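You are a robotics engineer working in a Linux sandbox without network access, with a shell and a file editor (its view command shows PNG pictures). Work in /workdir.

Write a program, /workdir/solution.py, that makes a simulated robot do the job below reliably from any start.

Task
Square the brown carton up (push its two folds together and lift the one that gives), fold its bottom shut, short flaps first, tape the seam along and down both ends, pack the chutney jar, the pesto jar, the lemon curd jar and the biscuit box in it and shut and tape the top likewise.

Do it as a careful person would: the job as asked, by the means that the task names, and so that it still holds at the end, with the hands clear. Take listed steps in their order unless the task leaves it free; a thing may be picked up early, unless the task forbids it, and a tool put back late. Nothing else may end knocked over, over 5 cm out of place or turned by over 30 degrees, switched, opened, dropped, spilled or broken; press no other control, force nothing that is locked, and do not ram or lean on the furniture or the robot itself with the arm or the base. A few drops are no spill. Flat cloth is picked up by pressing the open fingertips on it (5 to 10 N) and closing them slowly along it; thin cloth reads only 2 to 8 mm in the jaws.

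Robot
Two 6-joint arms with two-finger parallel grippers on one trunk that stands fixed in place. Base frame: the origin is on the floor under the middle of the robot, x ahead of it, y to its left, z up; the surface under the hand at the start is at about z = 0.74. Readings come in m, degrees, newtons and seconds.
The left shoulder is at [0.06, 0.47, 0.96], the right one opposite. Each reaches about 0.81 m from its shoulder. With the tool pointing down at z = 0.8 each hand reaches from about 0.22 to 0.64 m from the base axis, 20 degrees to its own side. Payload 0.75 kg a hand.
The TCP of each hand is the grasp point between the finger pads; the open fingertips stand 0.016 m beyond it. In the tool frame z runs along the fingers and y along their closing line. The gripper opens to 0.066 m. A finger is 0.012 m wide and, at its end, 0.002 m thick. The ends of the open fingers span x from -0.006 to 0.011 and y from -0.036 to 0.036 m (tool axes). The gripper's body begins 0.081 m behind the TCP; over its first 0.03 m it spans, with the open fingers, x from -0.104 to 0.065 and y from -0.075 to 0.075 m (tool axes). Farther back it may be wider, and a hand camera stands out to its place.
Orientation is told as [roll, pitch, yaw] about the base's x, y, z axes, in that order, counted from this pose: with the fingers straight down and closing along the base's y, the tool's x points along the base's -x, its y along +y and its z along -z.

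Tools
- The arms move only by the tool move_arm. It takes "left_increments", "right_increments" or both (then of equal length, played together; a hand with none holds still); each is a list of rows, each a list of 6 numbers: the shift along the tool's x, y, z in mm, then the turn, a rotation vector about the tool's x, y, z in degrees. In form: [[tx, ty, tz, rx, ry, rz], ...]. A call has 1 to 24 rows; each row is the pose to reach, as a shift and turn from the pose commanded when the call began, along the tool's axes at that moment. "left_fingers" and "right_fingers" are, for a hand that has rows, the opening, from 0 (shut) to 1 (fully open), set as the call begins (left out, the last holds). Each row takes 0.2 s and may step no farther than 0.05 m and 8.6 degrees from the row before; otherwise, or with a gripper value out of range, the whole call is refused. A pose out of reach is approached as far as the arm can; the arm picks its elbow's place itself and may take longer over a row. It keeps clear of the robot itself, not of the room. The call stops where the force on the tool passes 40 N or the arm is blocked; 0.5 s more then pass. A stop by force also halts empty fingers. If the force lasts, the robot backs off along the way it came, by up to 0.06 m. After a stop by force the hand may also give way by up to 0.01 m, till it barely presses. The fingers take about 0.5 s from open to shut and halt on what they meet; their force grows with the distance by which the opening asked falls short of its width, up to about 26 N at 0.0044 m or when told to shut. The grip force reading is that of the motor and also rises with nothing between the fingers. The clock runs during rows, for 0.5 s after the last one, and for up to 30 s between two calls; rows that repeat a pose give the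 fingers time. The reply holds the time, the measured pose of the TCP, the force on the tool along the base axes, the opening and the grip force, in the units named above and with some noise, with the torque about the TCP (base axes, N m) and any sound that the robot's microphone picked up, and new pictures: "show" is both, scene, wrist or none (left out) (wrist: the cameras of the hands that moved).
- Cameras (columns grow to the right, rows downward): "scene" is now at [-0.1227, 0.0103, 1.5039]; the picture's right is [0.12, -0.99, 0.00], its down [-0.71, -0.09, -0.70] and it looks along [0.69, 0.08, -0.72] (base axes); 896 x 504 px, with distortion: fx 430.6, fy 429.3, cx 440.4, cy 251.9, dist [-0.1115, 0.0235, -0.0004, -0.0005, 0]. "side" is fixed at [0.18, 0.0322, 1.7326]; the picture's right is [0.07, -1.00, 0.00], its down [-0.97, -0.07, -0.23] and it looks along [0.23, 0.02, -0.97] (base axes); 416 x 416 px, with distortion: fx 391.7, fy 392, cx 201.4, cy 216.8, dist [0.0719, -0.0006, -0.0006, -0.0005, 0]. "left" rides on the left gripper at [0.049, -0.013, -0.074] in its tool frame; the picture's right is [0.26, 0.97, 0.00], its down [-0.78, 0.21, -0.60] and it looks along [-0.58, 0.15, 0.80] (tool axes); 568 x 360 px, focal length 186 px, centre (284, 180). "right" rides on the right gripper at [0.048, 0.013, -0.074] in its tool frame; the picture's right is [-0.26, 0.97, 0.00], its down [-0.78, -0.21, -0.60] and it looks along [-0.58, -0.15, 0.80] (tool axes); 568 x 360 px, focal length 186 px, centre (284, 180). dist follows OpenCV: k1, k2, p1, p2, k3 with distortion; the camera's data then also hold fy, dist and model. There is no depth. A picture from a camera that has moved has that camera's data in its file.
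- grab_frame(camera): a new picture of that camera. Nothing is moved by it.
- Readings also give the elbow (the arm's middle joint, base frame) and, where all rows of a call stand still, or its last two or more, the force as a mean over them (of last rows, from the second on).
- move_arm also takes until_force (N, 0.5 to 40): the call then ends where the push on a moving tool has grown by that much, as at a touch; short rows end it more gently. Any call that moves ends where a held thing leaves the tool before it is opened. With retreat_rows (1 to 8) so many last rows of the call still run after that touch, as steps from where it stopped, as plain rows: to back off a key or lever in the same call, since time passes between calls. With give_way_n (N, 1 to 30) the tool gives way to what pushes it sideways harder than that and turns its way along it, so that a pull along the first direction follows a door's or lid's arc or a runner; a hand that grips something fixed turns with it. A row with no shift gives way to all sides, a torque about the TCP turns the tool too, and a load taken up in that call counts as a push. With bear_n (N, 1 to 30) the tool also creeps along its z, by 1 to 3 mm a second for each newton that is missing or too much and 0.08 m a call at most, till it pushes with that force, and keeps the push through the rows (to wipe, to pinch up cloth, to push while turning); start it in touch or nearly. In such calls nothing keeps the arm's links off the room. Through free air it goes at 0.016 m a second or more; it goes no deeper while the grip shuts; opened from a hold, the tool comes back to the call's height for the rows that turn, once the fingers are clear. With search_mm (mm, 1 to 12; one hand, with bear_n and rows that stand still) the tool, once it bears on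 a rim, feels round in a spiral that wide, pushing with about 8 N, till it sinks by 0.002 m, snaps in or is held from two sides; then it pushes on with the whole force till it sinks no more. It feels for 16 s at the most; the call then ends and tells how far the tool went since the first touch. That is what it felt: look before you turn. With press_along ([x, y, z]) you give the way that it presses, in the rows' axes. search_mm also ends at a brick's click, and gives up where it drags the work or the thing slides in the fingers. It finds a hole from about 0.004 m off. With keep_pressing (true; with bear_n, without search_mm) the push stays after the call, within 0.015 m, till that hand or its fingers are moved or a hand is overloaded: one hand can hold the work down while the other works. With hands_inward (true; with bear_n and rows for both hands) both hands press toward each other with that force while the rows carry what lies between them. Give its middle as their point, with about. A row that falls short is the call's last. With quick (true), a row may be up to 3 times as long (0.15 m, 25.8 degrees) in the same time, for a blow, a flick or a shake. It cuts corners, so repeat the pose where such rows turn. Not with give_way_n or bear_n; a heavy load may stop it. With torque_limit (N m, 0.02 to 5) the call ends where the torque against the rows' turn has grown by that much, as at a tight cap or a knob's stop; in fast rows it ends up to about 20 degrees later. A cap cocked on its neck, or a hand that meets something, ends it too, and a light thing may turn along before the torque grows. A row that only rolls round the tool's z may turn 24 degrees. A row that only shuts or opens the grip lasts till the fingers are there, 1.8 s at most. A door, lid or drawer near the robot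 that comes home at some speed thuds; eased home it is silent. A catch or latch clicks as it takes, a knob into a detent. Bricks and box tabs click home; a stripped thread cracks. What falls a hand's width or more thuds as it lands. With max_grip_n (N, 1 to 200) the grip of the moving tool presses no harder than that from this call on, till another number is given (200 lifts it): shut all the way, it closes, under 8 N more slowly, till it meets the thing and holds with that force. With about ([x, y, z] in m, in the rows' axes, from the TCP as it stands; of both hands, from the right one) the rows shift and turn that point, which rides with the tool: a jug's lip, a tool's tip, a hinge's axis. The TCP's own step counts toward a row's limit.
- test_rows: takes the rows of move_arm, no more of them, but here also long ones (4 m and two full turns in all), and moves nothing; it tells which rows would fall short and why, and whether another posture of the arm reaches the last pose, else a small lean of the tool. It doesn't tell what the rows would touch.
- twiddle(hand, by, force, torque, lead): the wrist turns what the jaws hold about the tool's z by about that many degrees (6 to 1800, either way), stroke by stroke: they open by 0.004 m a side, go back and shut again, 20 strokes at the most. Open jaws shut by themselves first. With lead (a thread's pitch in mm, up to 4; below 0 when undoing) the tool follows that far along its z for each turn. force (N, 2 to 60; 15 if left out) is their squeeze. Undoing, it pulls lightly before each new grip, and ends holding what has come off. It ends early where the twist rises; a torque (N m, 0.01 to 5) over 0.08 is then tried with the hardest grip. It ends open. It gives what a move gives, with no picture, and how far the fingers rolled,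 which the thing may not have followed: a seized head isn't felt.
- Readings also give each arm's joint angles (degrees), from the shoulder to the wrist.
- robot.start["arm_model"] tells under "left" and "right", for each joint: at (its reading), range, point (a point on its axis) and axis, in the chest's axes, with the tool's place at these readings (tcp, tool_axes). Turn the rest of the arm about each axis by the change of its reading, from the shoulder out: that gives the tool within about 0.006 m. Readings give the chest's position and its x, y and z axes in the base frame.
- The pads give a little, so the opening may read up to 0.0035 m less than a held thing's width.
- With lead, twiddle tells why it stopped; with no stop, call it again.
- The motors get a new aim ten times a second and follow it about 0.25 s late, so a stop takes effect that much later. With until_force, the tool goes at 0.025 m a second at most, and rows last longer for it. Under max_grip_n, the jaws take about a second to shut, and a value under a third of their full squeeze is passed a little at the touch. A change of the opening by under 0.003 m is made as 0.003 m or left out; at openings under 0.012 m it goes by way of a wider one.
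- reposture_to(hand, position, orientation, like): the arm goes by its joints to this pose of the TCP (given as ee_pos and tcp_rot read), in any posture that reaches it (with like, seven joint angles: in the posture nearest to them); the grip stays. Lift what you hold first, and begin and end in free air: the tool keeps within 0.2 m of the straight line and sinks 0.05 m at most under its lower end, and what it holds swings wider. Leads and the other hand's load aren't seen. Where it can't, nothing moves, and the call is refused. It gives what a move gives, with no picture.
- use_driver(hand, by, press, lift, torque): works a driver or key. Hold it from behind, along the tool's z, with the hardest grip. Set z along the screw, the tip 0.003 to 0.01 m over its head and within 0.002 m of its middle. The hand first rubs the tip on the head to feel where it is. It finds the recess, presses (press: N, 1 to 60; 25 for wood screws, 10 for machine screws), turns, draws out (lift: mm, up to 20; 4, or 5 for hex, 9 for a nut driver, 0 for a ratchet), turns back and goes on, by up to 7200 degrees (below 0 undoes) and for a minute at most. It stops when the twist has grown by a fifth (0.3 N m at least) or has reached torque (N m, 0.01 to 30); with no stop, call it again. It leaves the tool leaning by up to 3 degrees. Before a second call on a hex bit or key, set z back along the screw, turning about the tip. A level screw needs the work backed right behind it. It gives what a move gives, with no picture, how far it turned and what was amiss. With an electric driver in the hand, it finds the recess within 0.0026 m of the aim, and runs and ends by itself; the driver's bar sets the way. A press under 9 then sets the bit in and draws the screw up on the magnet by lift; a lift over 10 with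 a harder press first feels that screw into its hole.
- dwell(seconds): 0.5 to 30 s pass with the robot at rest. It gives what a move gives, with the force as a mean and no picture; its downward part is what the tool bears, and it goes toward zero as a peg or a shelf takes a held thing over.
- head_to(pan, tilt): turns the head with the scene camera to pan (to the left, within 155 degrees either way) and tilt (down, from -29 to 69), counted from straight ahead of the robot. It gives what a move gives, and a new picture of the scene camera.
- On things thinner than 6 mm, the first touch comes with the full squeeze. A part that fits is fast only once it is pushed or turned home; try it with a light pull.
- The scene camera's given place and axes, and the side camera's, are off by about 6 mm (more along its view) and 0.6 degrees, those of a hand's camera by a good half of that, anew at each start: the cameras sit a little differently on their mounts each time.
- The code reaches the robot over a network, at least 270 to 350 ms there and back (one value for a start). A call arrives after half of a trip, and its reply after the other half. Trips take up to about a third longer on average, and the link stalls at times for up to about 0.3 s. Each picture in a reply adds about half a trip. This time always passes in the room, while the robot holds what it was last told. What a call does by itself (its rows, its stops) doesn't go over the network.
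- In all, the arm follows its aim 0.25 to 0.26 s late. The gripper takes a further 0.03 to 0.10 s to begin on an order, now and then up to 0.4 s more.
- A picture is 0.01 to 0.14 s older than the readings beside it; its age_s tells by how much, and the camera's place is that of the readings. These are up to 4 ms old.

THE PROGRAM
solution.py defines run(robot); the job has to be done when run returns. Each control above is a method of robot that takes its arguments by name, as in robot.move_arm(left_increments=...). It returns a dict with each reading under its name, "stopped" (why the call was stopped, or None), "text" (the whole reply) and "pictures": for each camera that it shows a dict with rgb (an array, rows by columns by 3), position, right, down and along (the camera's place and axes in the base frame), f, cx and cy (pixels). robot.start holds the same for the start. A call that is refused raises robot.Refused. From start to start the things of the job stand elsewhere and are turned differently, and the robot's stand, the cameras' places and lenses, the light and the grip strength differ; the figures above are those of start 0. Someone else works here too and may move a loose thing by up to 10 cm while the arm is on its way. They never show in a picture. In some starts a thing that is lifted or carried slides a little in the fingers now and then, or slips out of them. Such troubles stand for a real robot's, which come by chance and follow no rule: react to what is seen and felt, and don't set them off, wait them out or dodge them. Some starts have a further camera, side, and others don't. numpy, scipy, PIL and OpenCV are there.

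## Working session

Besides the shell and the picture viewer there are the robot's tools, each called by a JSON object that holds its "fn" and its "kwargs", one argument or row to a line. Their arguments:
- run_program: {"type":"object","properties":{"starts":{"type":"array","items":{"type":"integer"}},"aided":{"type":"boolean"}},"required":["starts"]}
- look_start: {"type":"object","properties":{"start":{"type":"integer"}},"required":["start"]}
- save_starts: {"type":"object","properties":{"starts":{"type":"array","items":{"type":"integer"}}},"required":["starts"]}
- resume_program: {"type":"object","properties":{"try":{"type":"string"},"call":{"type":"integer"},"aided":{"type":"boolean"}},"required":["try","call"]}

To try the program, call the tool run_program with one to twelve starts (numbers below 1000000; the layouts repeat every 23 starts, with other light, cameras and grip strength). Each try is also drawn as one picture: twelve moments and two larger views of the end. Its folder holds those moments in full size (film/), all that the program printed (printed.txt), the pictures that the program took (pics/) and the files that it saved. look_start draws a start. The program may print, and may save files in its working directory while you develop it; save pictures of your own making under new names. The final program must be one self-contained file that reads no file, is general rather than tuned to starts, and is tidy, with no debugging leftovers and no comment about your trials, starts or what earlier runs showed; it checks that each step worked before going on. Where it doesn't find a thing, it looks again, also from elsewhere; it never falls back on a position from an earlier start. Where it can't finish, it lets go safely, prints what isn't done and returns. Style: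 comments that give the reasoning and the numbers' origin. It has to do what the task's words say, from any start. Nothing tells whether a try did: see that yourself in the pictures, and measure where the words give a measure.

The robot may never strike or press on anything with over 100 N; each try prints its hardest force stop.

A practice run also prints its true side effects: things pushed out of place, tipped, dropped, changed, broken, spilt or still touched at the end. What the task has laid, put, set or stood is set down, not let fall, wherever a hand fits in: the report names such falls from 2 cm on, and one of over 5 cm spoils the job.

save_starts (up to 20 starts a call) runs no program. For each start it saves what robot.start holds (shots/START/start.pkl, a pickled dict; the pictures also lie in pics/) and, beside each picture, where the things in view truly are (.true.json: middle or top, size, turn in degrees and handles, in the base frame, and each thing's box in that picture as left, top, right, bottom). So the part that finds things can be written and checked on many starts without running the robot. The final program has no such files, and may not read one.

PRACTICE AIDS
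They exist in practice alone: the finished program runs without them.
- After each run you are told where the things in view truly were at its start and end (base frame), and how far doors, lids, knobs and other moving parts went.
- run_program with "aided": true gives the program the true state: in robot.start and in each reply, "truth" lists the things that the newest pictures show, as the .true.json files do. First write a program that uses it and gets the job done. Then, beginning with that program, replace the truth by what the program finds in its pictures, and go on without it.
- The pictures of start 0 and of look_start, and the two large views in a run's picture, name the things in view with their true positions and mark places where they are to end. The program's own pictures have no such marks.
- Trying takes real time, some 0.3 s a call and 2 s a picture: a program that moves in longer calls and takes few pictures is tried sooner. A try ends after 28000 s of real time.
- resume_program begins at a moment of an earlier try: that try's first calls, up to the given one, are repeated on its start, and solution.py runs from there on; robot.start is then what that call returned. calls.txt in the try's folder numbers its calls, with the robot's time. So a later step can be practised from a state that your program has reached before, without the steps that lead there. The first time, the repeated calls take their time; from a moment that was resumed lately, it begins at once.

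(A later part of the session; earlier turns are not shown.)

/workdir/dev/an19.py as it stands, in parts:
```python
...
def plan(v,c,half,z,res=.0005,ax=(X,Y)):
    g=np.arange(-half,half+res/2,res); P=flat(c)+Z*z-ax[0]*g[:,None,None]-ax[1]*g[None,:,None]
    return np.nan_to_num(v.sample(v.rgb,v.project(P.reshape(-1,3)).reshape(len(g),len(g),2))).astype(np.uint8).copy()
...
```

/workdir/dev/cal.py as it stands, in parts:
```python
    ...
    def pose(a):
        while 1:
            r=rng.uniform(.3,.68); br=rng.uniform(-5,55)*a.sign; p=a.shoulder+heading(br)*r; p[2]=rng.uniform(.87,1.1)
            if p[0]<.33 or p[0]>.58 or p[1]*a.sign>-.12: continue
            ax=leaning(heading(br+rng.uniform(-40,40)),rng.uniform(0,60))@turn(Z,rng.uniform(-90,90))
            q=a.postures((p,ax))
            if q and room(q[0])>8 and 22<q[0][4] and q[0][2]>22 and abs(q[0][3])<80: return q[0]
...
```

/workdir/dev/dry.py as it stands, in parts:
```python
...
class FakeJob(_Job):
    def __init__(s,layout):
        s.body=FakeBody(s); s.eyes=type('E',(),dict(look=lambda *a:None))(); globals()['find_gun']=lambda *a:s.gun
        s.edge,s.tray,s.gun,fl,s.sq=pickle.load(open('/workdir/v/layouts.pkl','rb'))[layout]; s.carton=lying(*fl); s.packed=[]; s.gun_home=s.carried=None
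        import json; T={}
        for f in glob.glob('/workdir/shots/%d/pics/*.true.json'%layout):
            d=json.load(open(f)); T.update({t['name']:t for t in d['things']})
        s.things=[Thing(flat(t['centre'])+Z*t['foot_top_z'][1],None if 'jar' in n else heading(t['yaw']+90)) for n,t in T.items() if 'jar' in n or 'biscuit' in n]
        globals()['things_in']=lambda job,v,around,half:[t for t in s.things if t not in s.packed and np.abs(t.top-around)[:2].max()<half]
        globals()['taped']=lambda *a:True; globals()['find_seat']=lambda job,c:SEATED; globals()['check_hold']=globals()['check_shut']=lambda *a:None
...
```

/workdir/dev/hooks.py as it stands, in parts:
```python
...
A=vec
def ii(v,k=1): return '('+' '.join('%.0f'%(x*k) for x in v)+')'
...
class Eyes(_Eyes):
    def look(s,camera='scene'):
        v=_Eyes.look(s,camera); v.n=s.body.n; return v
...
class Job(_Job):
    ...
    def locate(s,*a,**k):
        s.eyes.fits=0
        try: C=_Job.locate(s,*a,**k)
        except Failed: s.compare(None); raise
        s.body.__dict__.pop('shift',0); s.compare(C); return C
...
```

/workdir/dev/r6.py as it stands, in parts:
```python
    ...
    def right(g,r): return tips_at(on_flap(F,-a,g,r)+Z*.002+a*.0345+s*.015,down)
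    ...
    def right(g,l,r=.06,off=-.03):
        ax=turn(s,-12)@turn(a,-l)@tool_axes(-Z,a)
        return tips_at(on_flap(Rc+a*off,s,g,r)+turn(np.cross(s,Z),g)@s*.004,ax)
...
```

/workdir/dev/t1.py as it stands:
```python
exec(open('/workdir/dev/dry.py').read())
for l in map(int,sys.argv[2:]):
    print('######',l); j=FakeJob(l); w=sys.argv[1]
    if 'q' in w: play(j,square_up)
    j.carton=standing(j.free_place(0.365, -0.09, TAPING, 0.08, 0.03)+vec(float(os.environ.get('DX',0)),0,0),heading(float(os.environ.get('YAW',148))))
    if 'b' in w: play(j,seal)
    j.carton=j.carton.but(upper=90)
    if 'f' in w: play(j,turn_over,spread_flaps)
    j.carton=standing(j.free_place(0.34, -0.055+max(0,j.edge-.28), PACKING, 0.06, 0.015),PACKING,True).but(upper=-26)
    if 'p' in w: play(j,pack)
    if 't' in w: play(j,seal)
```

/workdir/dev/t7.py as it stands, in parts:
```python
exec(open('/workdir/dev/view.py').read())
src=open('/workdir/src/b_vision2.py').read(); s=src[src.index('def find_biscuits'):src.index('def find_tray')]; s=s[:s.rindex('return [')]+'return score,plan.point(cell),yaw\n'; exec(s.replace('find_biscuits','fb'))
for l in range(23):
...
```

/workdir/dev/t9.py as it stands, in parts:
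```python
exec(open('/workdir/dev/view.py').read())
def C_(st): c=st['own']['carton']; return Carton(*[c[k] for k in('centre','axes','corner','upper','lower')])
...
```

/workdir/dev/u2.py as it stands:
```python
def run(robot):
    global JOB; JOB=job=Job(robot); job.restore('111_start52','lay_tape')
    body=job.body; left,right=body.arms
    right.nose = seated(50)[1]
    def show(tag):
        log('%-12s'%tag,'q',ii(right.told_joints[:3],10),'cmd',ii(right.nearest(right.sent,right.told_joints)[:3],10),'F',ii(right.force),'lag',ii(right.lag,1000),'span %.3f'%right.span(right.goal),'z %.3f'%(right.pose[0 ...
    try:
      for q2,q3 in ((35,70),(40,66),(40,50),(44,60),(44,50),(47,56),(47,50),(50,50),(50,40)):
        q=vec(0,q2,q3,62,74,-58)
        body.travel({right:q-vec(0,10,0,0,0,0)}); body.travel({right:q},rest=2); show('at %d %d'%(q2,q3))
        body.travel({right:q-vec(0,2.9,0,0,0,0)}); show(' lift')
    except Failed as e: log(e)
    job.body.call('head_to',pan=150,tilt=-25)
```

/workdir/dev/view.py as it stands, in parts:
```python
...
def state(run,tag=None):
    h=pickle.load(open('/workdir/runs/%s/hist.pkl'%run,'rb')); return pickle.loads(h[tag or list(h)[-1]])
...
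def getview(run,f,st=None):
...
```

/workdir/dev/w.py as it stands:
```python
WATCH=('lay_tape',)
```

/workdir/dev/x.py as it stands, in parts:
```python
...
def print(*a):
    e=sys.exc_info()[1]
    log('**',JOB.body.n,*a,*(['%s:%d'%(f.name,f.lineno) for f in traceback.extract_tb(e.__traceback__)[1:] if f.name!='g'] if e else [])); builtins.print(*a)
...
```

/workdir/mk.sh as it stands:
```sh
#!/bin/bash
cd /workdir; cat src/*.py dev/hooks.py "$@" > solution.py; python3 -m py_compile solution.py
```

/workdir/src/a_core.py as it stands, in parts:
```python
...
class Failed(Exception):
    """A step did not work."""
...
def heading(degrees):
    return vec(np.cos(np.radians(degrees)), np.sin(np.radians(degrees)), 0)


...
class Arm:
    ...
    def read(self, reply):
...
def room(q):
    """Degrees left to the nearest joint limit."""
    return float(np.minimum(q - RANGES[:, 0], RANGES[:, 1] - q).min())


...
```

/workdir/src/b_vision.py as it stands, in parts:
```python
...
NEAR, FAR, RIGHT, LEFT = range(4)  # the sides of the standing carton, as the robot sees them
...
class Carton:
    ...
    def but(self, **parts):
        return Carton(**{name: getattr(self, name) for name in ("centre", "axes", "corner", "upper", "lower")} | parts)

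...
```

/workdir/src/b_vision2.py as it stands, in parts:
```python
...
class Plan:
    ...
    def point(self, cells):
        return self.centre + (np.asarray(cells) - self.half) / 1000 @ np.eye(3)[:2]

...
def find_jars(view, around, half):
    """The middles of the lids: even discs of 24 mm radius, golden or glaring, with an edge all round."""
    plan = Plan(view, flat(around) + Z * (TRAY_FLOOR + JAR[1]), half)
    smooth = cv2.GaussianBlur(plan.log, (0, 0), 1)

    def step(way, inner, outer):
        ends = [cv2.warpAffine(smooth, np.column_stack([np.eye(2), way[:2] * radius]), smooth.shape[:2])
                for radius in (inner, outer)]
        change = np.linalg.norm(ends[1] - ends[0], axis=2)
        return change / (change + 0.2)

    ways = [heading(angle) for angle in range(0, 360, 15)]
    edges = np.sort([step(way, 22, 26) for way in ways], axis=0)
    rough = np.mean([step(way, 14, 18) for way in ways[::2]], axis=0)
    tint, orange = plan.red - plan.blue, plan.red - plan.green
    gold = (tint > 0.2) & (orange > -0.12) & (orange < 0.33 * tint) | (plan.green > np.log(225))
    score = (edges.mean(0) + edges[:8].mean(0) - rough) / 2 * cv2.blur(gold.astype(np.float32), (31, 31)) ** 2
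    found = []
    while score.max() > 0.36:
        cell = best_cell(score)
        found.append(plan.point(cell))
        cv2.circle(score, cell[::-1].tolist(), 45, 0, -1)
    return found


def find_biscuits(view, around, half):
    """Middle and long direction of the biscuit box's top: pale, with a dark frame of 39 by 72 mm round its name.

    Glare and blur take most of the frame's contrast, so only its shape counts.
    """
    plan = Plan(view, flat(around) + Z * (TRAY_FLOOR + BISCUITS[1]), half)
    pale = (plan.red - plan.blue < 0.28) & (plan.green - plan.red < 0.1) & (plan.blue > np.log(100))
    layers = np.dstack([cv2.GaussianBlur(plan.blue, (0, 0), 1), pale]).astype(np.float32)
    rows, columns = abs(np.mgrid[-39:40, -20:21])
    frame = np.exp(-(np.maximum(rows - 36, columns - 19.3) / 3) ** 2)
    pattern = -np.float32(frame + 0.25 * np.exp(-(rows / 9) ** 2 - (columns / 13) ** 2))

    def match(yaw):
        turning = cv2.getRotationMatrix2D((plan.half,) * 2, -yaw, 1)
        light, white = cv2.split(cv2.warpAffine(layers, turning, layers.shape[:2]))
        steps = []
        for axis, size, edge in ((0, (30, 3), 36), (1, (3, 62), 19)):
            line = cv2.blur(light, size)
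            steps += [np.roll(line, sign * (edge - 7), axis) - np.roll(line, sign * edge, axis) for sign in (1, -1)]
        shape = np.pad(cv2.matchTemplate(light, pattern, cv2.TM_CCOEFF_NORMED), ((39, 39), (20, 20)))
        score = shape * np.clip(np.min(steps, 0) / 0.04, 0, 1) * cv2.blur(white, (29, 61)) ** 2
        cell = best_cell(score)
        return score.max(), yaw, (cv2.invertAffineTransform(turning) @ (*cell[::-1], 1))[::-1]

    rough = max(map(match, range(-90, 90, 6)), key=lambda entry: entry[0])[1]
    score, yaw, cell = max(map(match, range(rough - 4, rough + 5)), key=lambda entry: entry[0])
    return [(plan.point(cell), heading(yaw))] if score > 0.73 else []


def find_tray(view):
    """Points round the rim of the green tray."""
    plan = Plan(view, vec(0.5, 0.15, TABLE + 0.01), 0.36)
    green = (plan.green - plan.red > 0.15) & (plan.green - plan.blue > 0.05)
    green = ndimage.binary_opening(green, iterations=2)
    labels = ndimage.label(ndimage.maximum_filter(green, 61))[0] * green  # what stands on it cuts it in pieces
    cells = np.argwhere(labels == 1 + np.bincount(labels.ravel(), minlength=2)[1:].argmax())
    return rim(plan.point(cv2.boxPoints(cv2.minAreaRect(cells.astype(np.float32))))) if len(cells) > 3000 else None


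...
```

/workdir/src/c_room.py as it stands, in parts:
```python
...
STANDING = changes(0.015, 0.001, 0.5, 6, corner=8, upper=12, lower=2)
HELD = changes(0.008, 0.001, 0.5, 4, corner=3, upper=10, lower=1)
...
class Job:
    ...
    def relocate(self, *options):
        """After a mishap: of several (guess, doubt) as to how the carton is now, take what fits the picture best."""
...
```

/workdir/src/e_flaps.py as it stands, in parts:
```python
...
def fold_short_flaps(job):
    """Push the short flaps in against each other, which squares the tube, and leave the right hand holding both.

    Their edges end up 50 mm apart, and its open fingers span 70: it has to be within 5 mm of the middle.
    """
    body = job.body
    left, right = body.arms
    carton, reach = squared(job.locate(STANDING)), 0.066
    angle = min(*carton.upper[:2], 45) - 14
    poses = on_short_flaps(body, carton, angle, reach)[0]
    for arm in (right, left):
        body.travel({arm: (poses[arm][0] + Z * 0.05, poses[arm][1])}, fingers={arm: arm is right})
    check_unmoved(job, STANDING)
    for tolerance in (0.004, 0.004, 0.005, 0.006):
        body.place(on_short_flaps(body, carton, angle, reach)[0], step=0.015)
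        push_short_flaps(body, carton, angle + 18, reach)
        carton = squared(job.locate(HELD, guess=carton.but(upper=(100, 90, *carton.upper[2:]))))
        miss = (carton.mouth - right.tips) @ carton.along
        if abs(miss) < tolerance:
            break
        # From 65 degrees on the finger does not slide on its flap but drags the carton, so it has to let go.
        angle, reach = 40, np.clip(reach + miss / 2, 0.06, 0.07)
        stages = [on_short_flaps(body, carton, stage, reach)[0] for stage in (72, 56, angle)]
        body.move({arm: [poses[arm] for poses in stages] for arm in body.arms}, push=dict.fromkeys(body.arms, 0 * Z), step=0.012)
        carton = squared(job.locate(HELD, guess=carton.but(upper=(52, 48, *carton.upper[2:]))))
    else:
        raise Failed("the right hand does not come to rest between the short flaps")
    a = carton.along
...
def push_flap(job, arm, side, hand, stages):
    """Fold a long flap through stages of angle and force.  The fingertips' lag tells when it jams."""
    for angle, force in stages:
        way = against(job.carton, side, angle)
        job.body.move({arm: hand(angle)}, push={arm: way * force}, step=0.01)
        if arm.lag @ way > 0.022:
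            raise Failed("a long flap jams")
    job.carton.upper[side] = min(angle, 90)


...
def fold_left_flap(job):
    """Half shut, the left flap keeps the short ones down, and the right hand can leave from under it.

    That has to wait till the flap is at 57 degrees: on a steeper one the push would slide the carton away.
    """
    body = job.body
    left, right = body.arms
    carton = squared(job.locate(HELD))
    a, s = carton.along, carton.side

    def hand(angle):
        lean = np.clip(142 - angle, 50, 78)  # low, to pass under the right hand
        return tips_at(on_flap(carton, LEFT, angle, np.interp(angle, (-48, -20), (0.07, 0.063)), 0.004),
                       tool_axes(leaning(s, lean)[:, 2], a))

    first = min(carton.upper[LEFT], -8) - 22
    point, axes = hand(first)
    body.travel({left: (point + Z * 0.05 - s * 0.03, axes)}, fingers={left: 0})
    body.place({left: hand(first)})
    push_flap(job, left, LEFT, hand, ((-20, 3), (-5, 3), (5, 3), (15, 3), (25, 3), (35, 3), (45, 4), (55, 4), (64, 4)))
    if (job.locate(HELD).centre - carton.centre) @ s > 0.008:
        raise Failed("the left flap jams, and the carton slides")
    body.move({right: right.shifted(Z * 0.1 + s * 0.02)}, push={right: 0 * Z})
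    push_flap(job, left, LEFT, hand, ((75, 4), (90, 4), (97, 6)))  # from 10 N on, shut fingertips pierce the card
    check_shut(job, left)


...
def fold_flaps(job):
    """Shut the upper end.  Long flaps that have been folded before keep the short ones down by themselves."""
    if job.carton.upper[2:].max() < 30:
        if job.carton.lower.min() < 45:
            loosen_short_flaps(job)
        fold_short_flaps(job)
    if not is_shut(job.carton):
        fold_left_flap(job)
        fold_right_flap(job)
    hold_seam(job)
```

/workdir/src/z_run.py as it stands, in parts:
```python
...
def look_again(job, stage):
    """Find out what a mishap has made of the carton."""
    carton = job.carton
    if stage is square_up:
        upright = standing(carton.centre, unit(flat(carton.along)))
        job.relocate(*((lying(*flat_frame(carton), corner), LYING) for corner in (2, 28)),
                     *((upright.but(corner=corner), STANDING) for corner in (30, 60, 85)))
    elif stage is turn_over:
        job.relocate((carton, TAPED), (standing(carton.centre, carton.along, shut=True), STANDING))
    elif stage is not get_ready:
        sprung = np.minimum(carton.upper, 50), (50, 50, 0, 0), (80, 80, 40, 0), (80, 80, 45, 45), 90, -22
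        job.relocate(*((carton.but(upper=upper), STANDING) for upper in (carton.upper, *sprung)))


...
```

View /workdir/v/m.png

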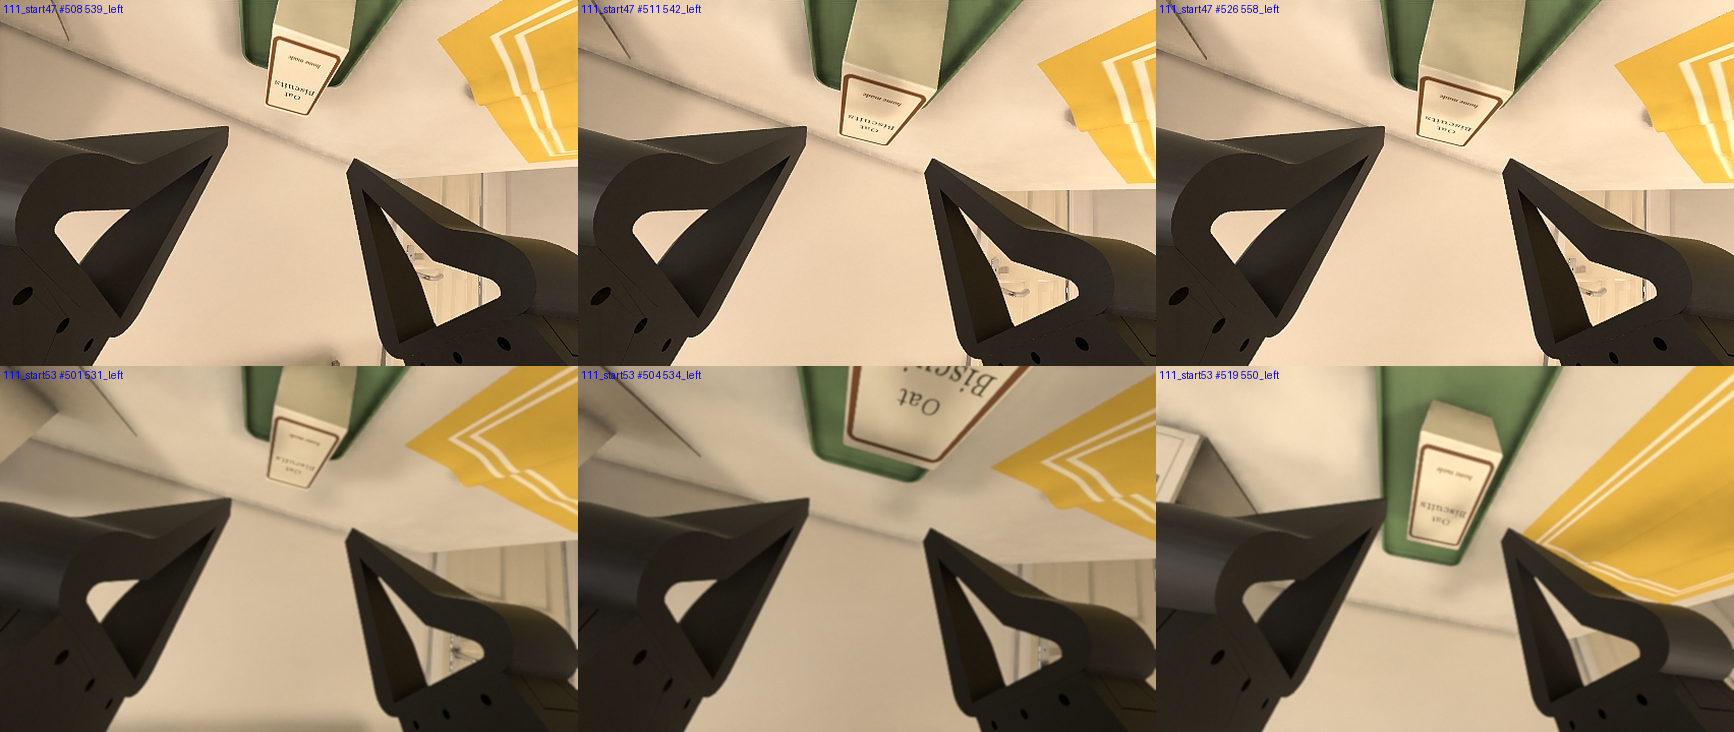

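```bash
cd /workdir && cat > /tmp/a.py <<'E'
exec(open('/workdir/dev/view.py').read())
src=open('/workdir/src/b_vision2.py').read(); src=src[src.index('def find_biscuits'):src.index('def find_tray')].replace("return [(plan.point(cell), heading(yaw))] if score > 0.73 else []","return round(float(score),2),ii(plan.point(cell),1000),yaw,plan"); exec(src)
ims=[]
for run,ns in (('111_start47',(503,505,508,511,523,526)),('111_start53',(496,498,501,504,516,519)),('111_start52',(494,496,499,502,514,517))):
    st=state(run,"pack'"); t=[v for k,v in st['T'].items() if 'biscuit' in k][0]; print(run,t['centre'],t['yaw'],t['foot_top_z'])
    for n in ns:
        v=getview(run,n,st)
        if v.camera!='left': continue
        r=find_biscuits(v,A(*t['centre']),.08); d=A(*t['centre'][:2],.804)-v.pose[0]; print(n,r[:3],'eye',ii(v.pose[0],1000),'elev %.0f'%np.degrees(np.arctan2(-d[2],np.hypot(*d[:2]))),'lean %.0f'%np.degrees(np.arccos(-v.arm.pose[1][2,2])))
        ims.append(cv2.resize(np.clip(np.exp(r[3].log),0,255).astype(np.uint8),None,fx=1.7,fy=1.7))
ims+=[ims[0]*0]*(18-len(ims))
cv2.imwrite('/workdir/v/m.png',np.vstack([np.hstack(ims[i:i+6]) for i in (0,6,12)])[...,::-1])
E
python3 /tmp/a.py
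```

```text
111_start47 [0.704, 0.231, 0.774] -69.0 [0.744, 0.804]
503 (0.91, '(704 227 804)', 20) eye (415 273 1076) elev 43 lean 10
505 (0.88, '(705 226 804)', 20) eye (435 185 1076) elev 45 lean 10
508 (0.82, '(705 226 804)', 20) eye (590 171 897) elev 36 lean 44
511 (0.65, '(702 225 804)', 20) eye (604 176 862) elev 27 lean 44
523 (0.81, '(704 226 804)', 20) eye (589 171 898) elev 36 lean 44
526 (0.64, '(702 225 804)', 19) eye (604 176 860) elev 26 lean 44
111_start53 [0.612, 0.157, 0.774] -82.0 [0.744, 0.804]
496 (0.4, '(674 173 804)', 84) eye (392 246 1083) elev 50 lean 10
498 (0.46, '(576 220 804)', -5) eye (408 153 1082) elev 54 lean 10
501 (0.44, '(658 159 804)', 28) eye (560 132 897) elev 58 lean 44
504 (0.56, '(620 172 804)', -65) eye (573 137 861) elev 53 lean 44
516 (0.87, '(607 157 804)', 7) eye (527 135 953) elev 59 lean 14
519 (0.82, '(607 157 804)', 8) eye (529 134 909) elev 51 lean 14
111_start52 [0.673, 0.135, 0.774] -94.0 [0.744, 0.804]
494 (0.85, '(670 127 804)', -5) eye (379 238 1081) elev 42 lean 10
496 (0.87, '(670 127 804)', -3) eye (391 146 1081) elev 44 lean 10
499 (0.84, '(670 127 804)', -4) eye (552 122 917) elev 43 lean 35
502 (0.73, '(670 127 804)', -5) eye (563 123 875) elev 33 lean 34
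514 (0.83, '(670 127 804)', -4) eye (551 123 914) elev 42 lean 34
517 (0.75, '(670 127 804)', -4) eye (565 122 878) elev 34 lean 35
```

View /workdir/v/m.png

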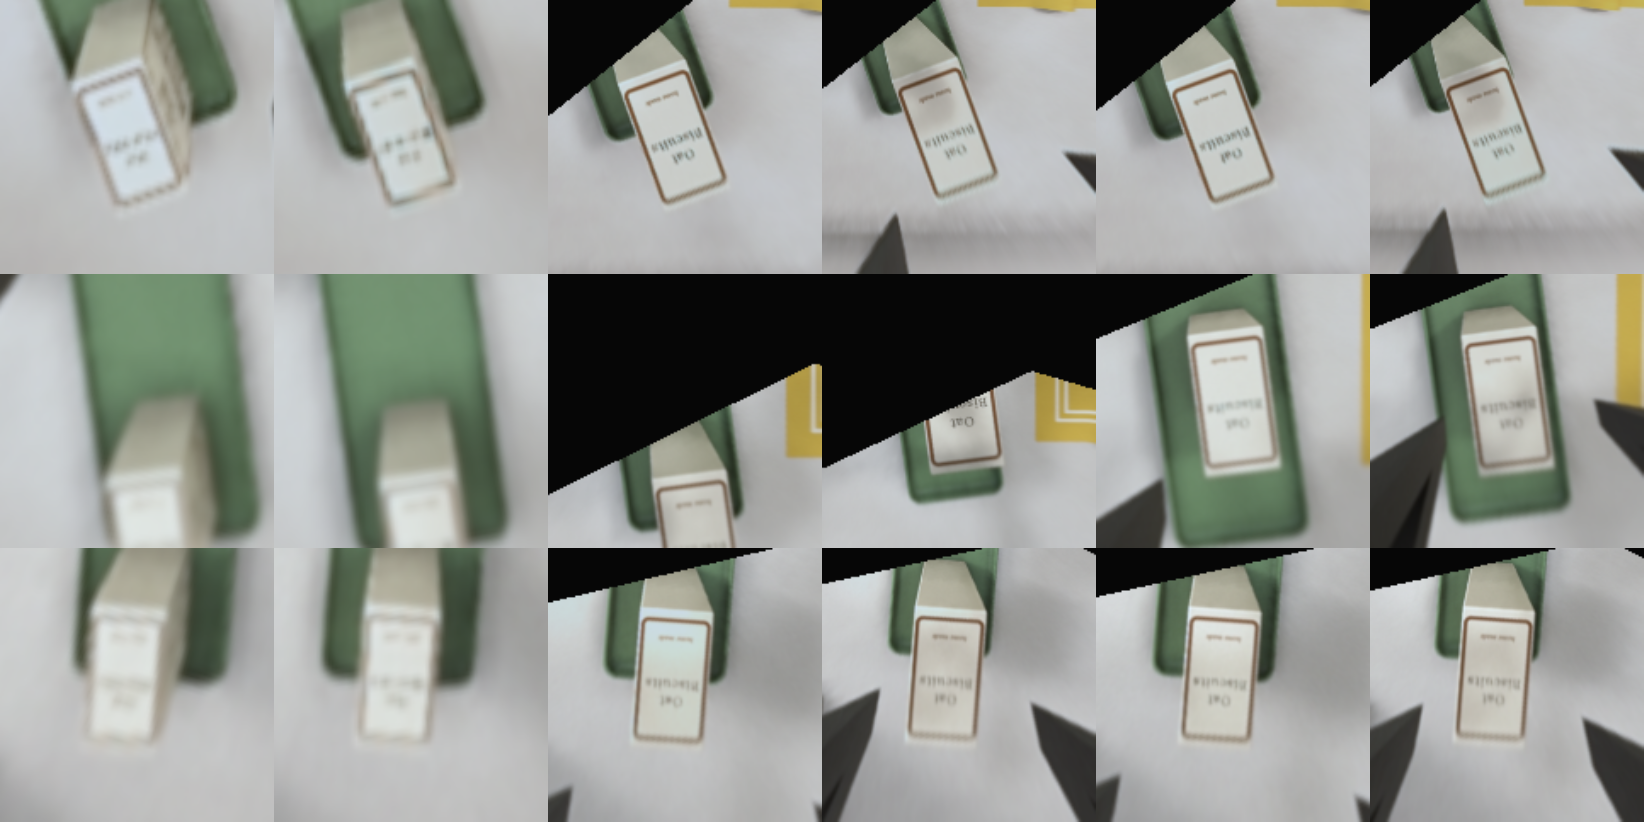

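```bash
cd /workdir && for b in 1.5 2; do sed "s/; exec(src)/.replace('plan.blue, (0, 0), 1)','plan.blue, (0, 0), $b)'); exec(src)/" /tmp/a.py > /tmp/b.py; python3 /tmp/b.py | grep -v start | cut -d, -f1 | tr '\n' ' '; echo; done
```

```text
503 (0.91 505 (0.89 508 (0.85 511 (0.66 523 (0.84 526 (0.66 496 (0.4 498 (0.46 501 (0.43 504 (0.57 516 (0.92 519 (0.85 494 (0.86 496 (0.88 499 (0.87 502 (0.75 514 (0.86 517 (0.77 
503 (0.92 505 (0.89 508 (0.86 511 (0.65 523 (0.85 526 (0.64 496 (0.4 498 (0.46 501 (0.43 504 (0.58 516 (0.93 519 (0.86 494 (0.85 496 (0.87 499 (0.88 502 (0.74 514 (0.86 517 (0.77 
```

```bash
cd /workdir && python3 - <<'E'
def sub(p,*pairs):
    s=open(p).read()
    for a,b in pairs:
        assert s.count(a)==1,(p,a,s.count(a)); s=s.replace(a,b)
    open(p,'w').write(s)
sub('src/b_vision2.py',
 ("    Glare and blur take most of the frame's contrast, so only its shape counts.\n",
  "    Glare and blur take most of the frame's contrast, so only its shape counts.  It matches by over 0.8, and\n    nothing else by 0.7; from close by and aslant it may be 0.6, but then it is known where to look.\n"),
 ("plan.blue, (0, 0), 1), pale","plan.blue, (0, 0), 1.4), pale"),
 ("if score > 0.73 else []","if score > (0.73 if half > 0.1 else 0.55) else []"),
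 ("while score.max() > 0.36:","while score.max() > (0.36 if half > 0.1 else 0.3):"))
sub('src/e_flaps.py',
 ("""    Their edges end up 50 mm apart, and its open fingers span 70: it has to be within 5 mm of the middle.
""","""    Their edges end up 50 mm apart, and its open fingers span 70: it has to be within 5 mm of the middle,
    and 10 mm or more right of the seam, to leave the left flap room.
"""),
 ("""        miss = (carton.mouth - right.tips) @ carton.along
        if abs(miss) < tolerance:
""","""        miss = (carton.mouth - right.tips) @ carton.along
        if max(abs(miss), 0.014 + (carton.mouth - right.tips) @ carton.side) < tolerance:
"""),
 ("""            raise Failed("a long flap jams")
    job.carton.upper[side] = min(angle, 90)
""","""            raise Failed("a long flap jams")
        job.carton.upper[side] = np.clip(angle, job.carton.upper[side], 90)
"""),
 ("That has to wait till the flap is at 57 degrees: on a steeper one the push would slide the carton away.",
  "That has to wait till the flap all but meets its fingers: on a steeper one the push would slide the carton away."),
 ("""    push_flap(job, left, LEFT, hand, ((-20, 3), (-5, 3), (5, 3), (15, 3), (25, 3), (35, 3), (45, 4), (55, 4), (64, 4)))
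    if (job.locate(HELD).centre - carton.centre) @ s > 0.008:
""","""    last = np.interp((right.tips - carton.mouth) @ s, (0.005, 0.016), (52, 64))
    push_flap(job, left, LEFT, hand, ((-20, 3), (-5, 3), (5, 3), (15, 3), (25, 3), (35, 3), (45, 4), (last - 6, 4), (last, 4)))
    if (job.locate(HELD).centre - carton.centre) @ s > 0.012:
"""),
 ("    if job.carton.upper[2:].max() < 30:\n","    if job.carton.upper[2:].max() < 44:\n"))
sub('src/z_run.py',
 ("""        sprung = np.minimum(carton.upper, 50), (50, 50, 0, 0), (80, 80, 40, 0), (80, 80, 45, 45), 90, -22
        job.relocate(*((carton.but(upper=upper), STANDING) for upper in (carton.upper, *sprung)))
""","""        # Seen edge on, a long flap hardly shows: only those angles are tried that it can have sprung back to.
        sprung = np.minimum(carton.upper[2:], carton.upper[2:] * 0.55)
        options = carton.upper, (50, 50, *sprung), (85, 85, *sprung), (*carton.upper[:2], -22, -22), -22
        job.relocate(*((carton.but(upper=upper), STANDING) for upper in options))
"""))
E
sed -n '/^def fold_flaps/,$p' src/e_flaps.py; python3 dev/t1.py qbfpt 11 2>&1 | cut -c1-150 | grep -v "fold_short\|fold_left\|loosen\|fold_right" | head -50
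```

```text
def fold_flaps(job):
    """Shut the upper end.  Long flaps that have been folded before keep the short ones down by themselves."""
    if job.carton.upper[2:].max() < 44:
        if job.carton.lower.min() < 45:
            loosen_short_flaps(job)
        fold_short_flaps(job)
    if not is_shut(job.carton):
        fold_left_flap(job)
        fold_right_flap(job)
    hold_seam(job)
###### 11
drag_flat:154 l   64   68   33    0   67    0 (336 -107 750) room 2 q5 56 step 5 rad 0.56 sp 595 m1.08  plat 0.015
drag_flat:159 l   64   57   34    0   74    0 (336 -107 860) room 6 q5 69 step 3 rad 0.58 sp 594 m1.07 
drag_flat:160 l   40   -9   96    0   93    5 (299 270 1066) room 16 q5 75 step 3 rad 0.31 sp 590 m1.04 
lift_tube:261 r   43   25  161 -156   68   93 (349 -311 808) room 17 q5 33 step 12 rad 0.15 sp 187 m0.41  plat -0.006
lift_tube:272 r   45    0  104    0   76  -23 (310 -223 969) room 16 q5 28 step 17 rad 0.15 sp 417 m0.53  plat 0.004
bend_square:313 l   61   46   34   -3  105   68 (332 10 969) room 21 q5 55 step 9 rad 0.44 sp 594 m0.96 hh 0.006
bend_square:313 r   49   12   89    5   75   40 (329 -136 969) room 49 q5 75 step 1 rad 0.41 sp 487 m0.71 hh 0.006
== square_up done t 153
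== seal done t 442
== turn_over done t 489
== spread_flaps done t 542
put_in:157 l   64   62   33   -6   91   45 (328 -33 805) room 8 q5 91 step 1 rad 0.58 sp 595 m1.04 
put_in:162 l   64   44   41   -6  103   45 (303 8 954) room 8 q5 90 step 2 rad 0.55 sp 595 m1.04 
put_in:155 l   61   54   35   -8   74    5 (395 -74 887) room 16 q5 74 step 1 rad 0.57 sp 595 m1.04 
put_in:157 l   61   62   32   -8   73    5 (395 -74 814) room 8 q5 73 step 1 rad 0.58 sp 595 m1.07 
put_in:162 l   66   27   70   -9   72   10 (306 4 954) room 8 q5 72 step 7 rad 0.49 sp 595 m1.07 
put_in:155 l   58   55   35   18   74  -61 (347 -104 884) room 15 q5 74 step 1 rad 0.57 sp 594 m1.05 
put_in:157 l   58   62   35   18   70  -62 (347 -104 811) room 8 q5 70 step 1 rad 0.58 sp 593 m1.07 
put_in:162 l   56   26   73   19   70  -64 (301 1 955) room 9 q5 70 step 7 rad 0.48 sp 593 m1.06 
take_thing:80 l   39   54   36   13   77  -47 (517 43 884) room 16 q5 74 step 5 rad 0.40 sp 591 m1.03 
take_thing:80 l   39   56   39   13   72  -47 (518 37 844) room 14 q5 72 step 3 rad 0.58 sp 590 m1.05 
take_thing:88 l   40   61   39   13   67  -48 (519 29 795) room 9 q5 67 step 1 rad 0.58 sp 588 m1.06  box 0.016
put_in:150 l   39   46   48   13   73  -47 (497 50 895) room 10 q5 69 step 4 rad 0.56 sp 592 m1.06  box 0.017
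== pack done t 704
hold_seam:228 l   46   51   49   51   73    1 (368 -74 909) room 12 q5 67 step 1 rad 0.57 sp 577 m1.04 
== seal done t 994
```

```bash
cd /workdir
cp -r src old/src_117; ./mk.sh dev/x.py dev/w.py
```

```text
(no output)
```

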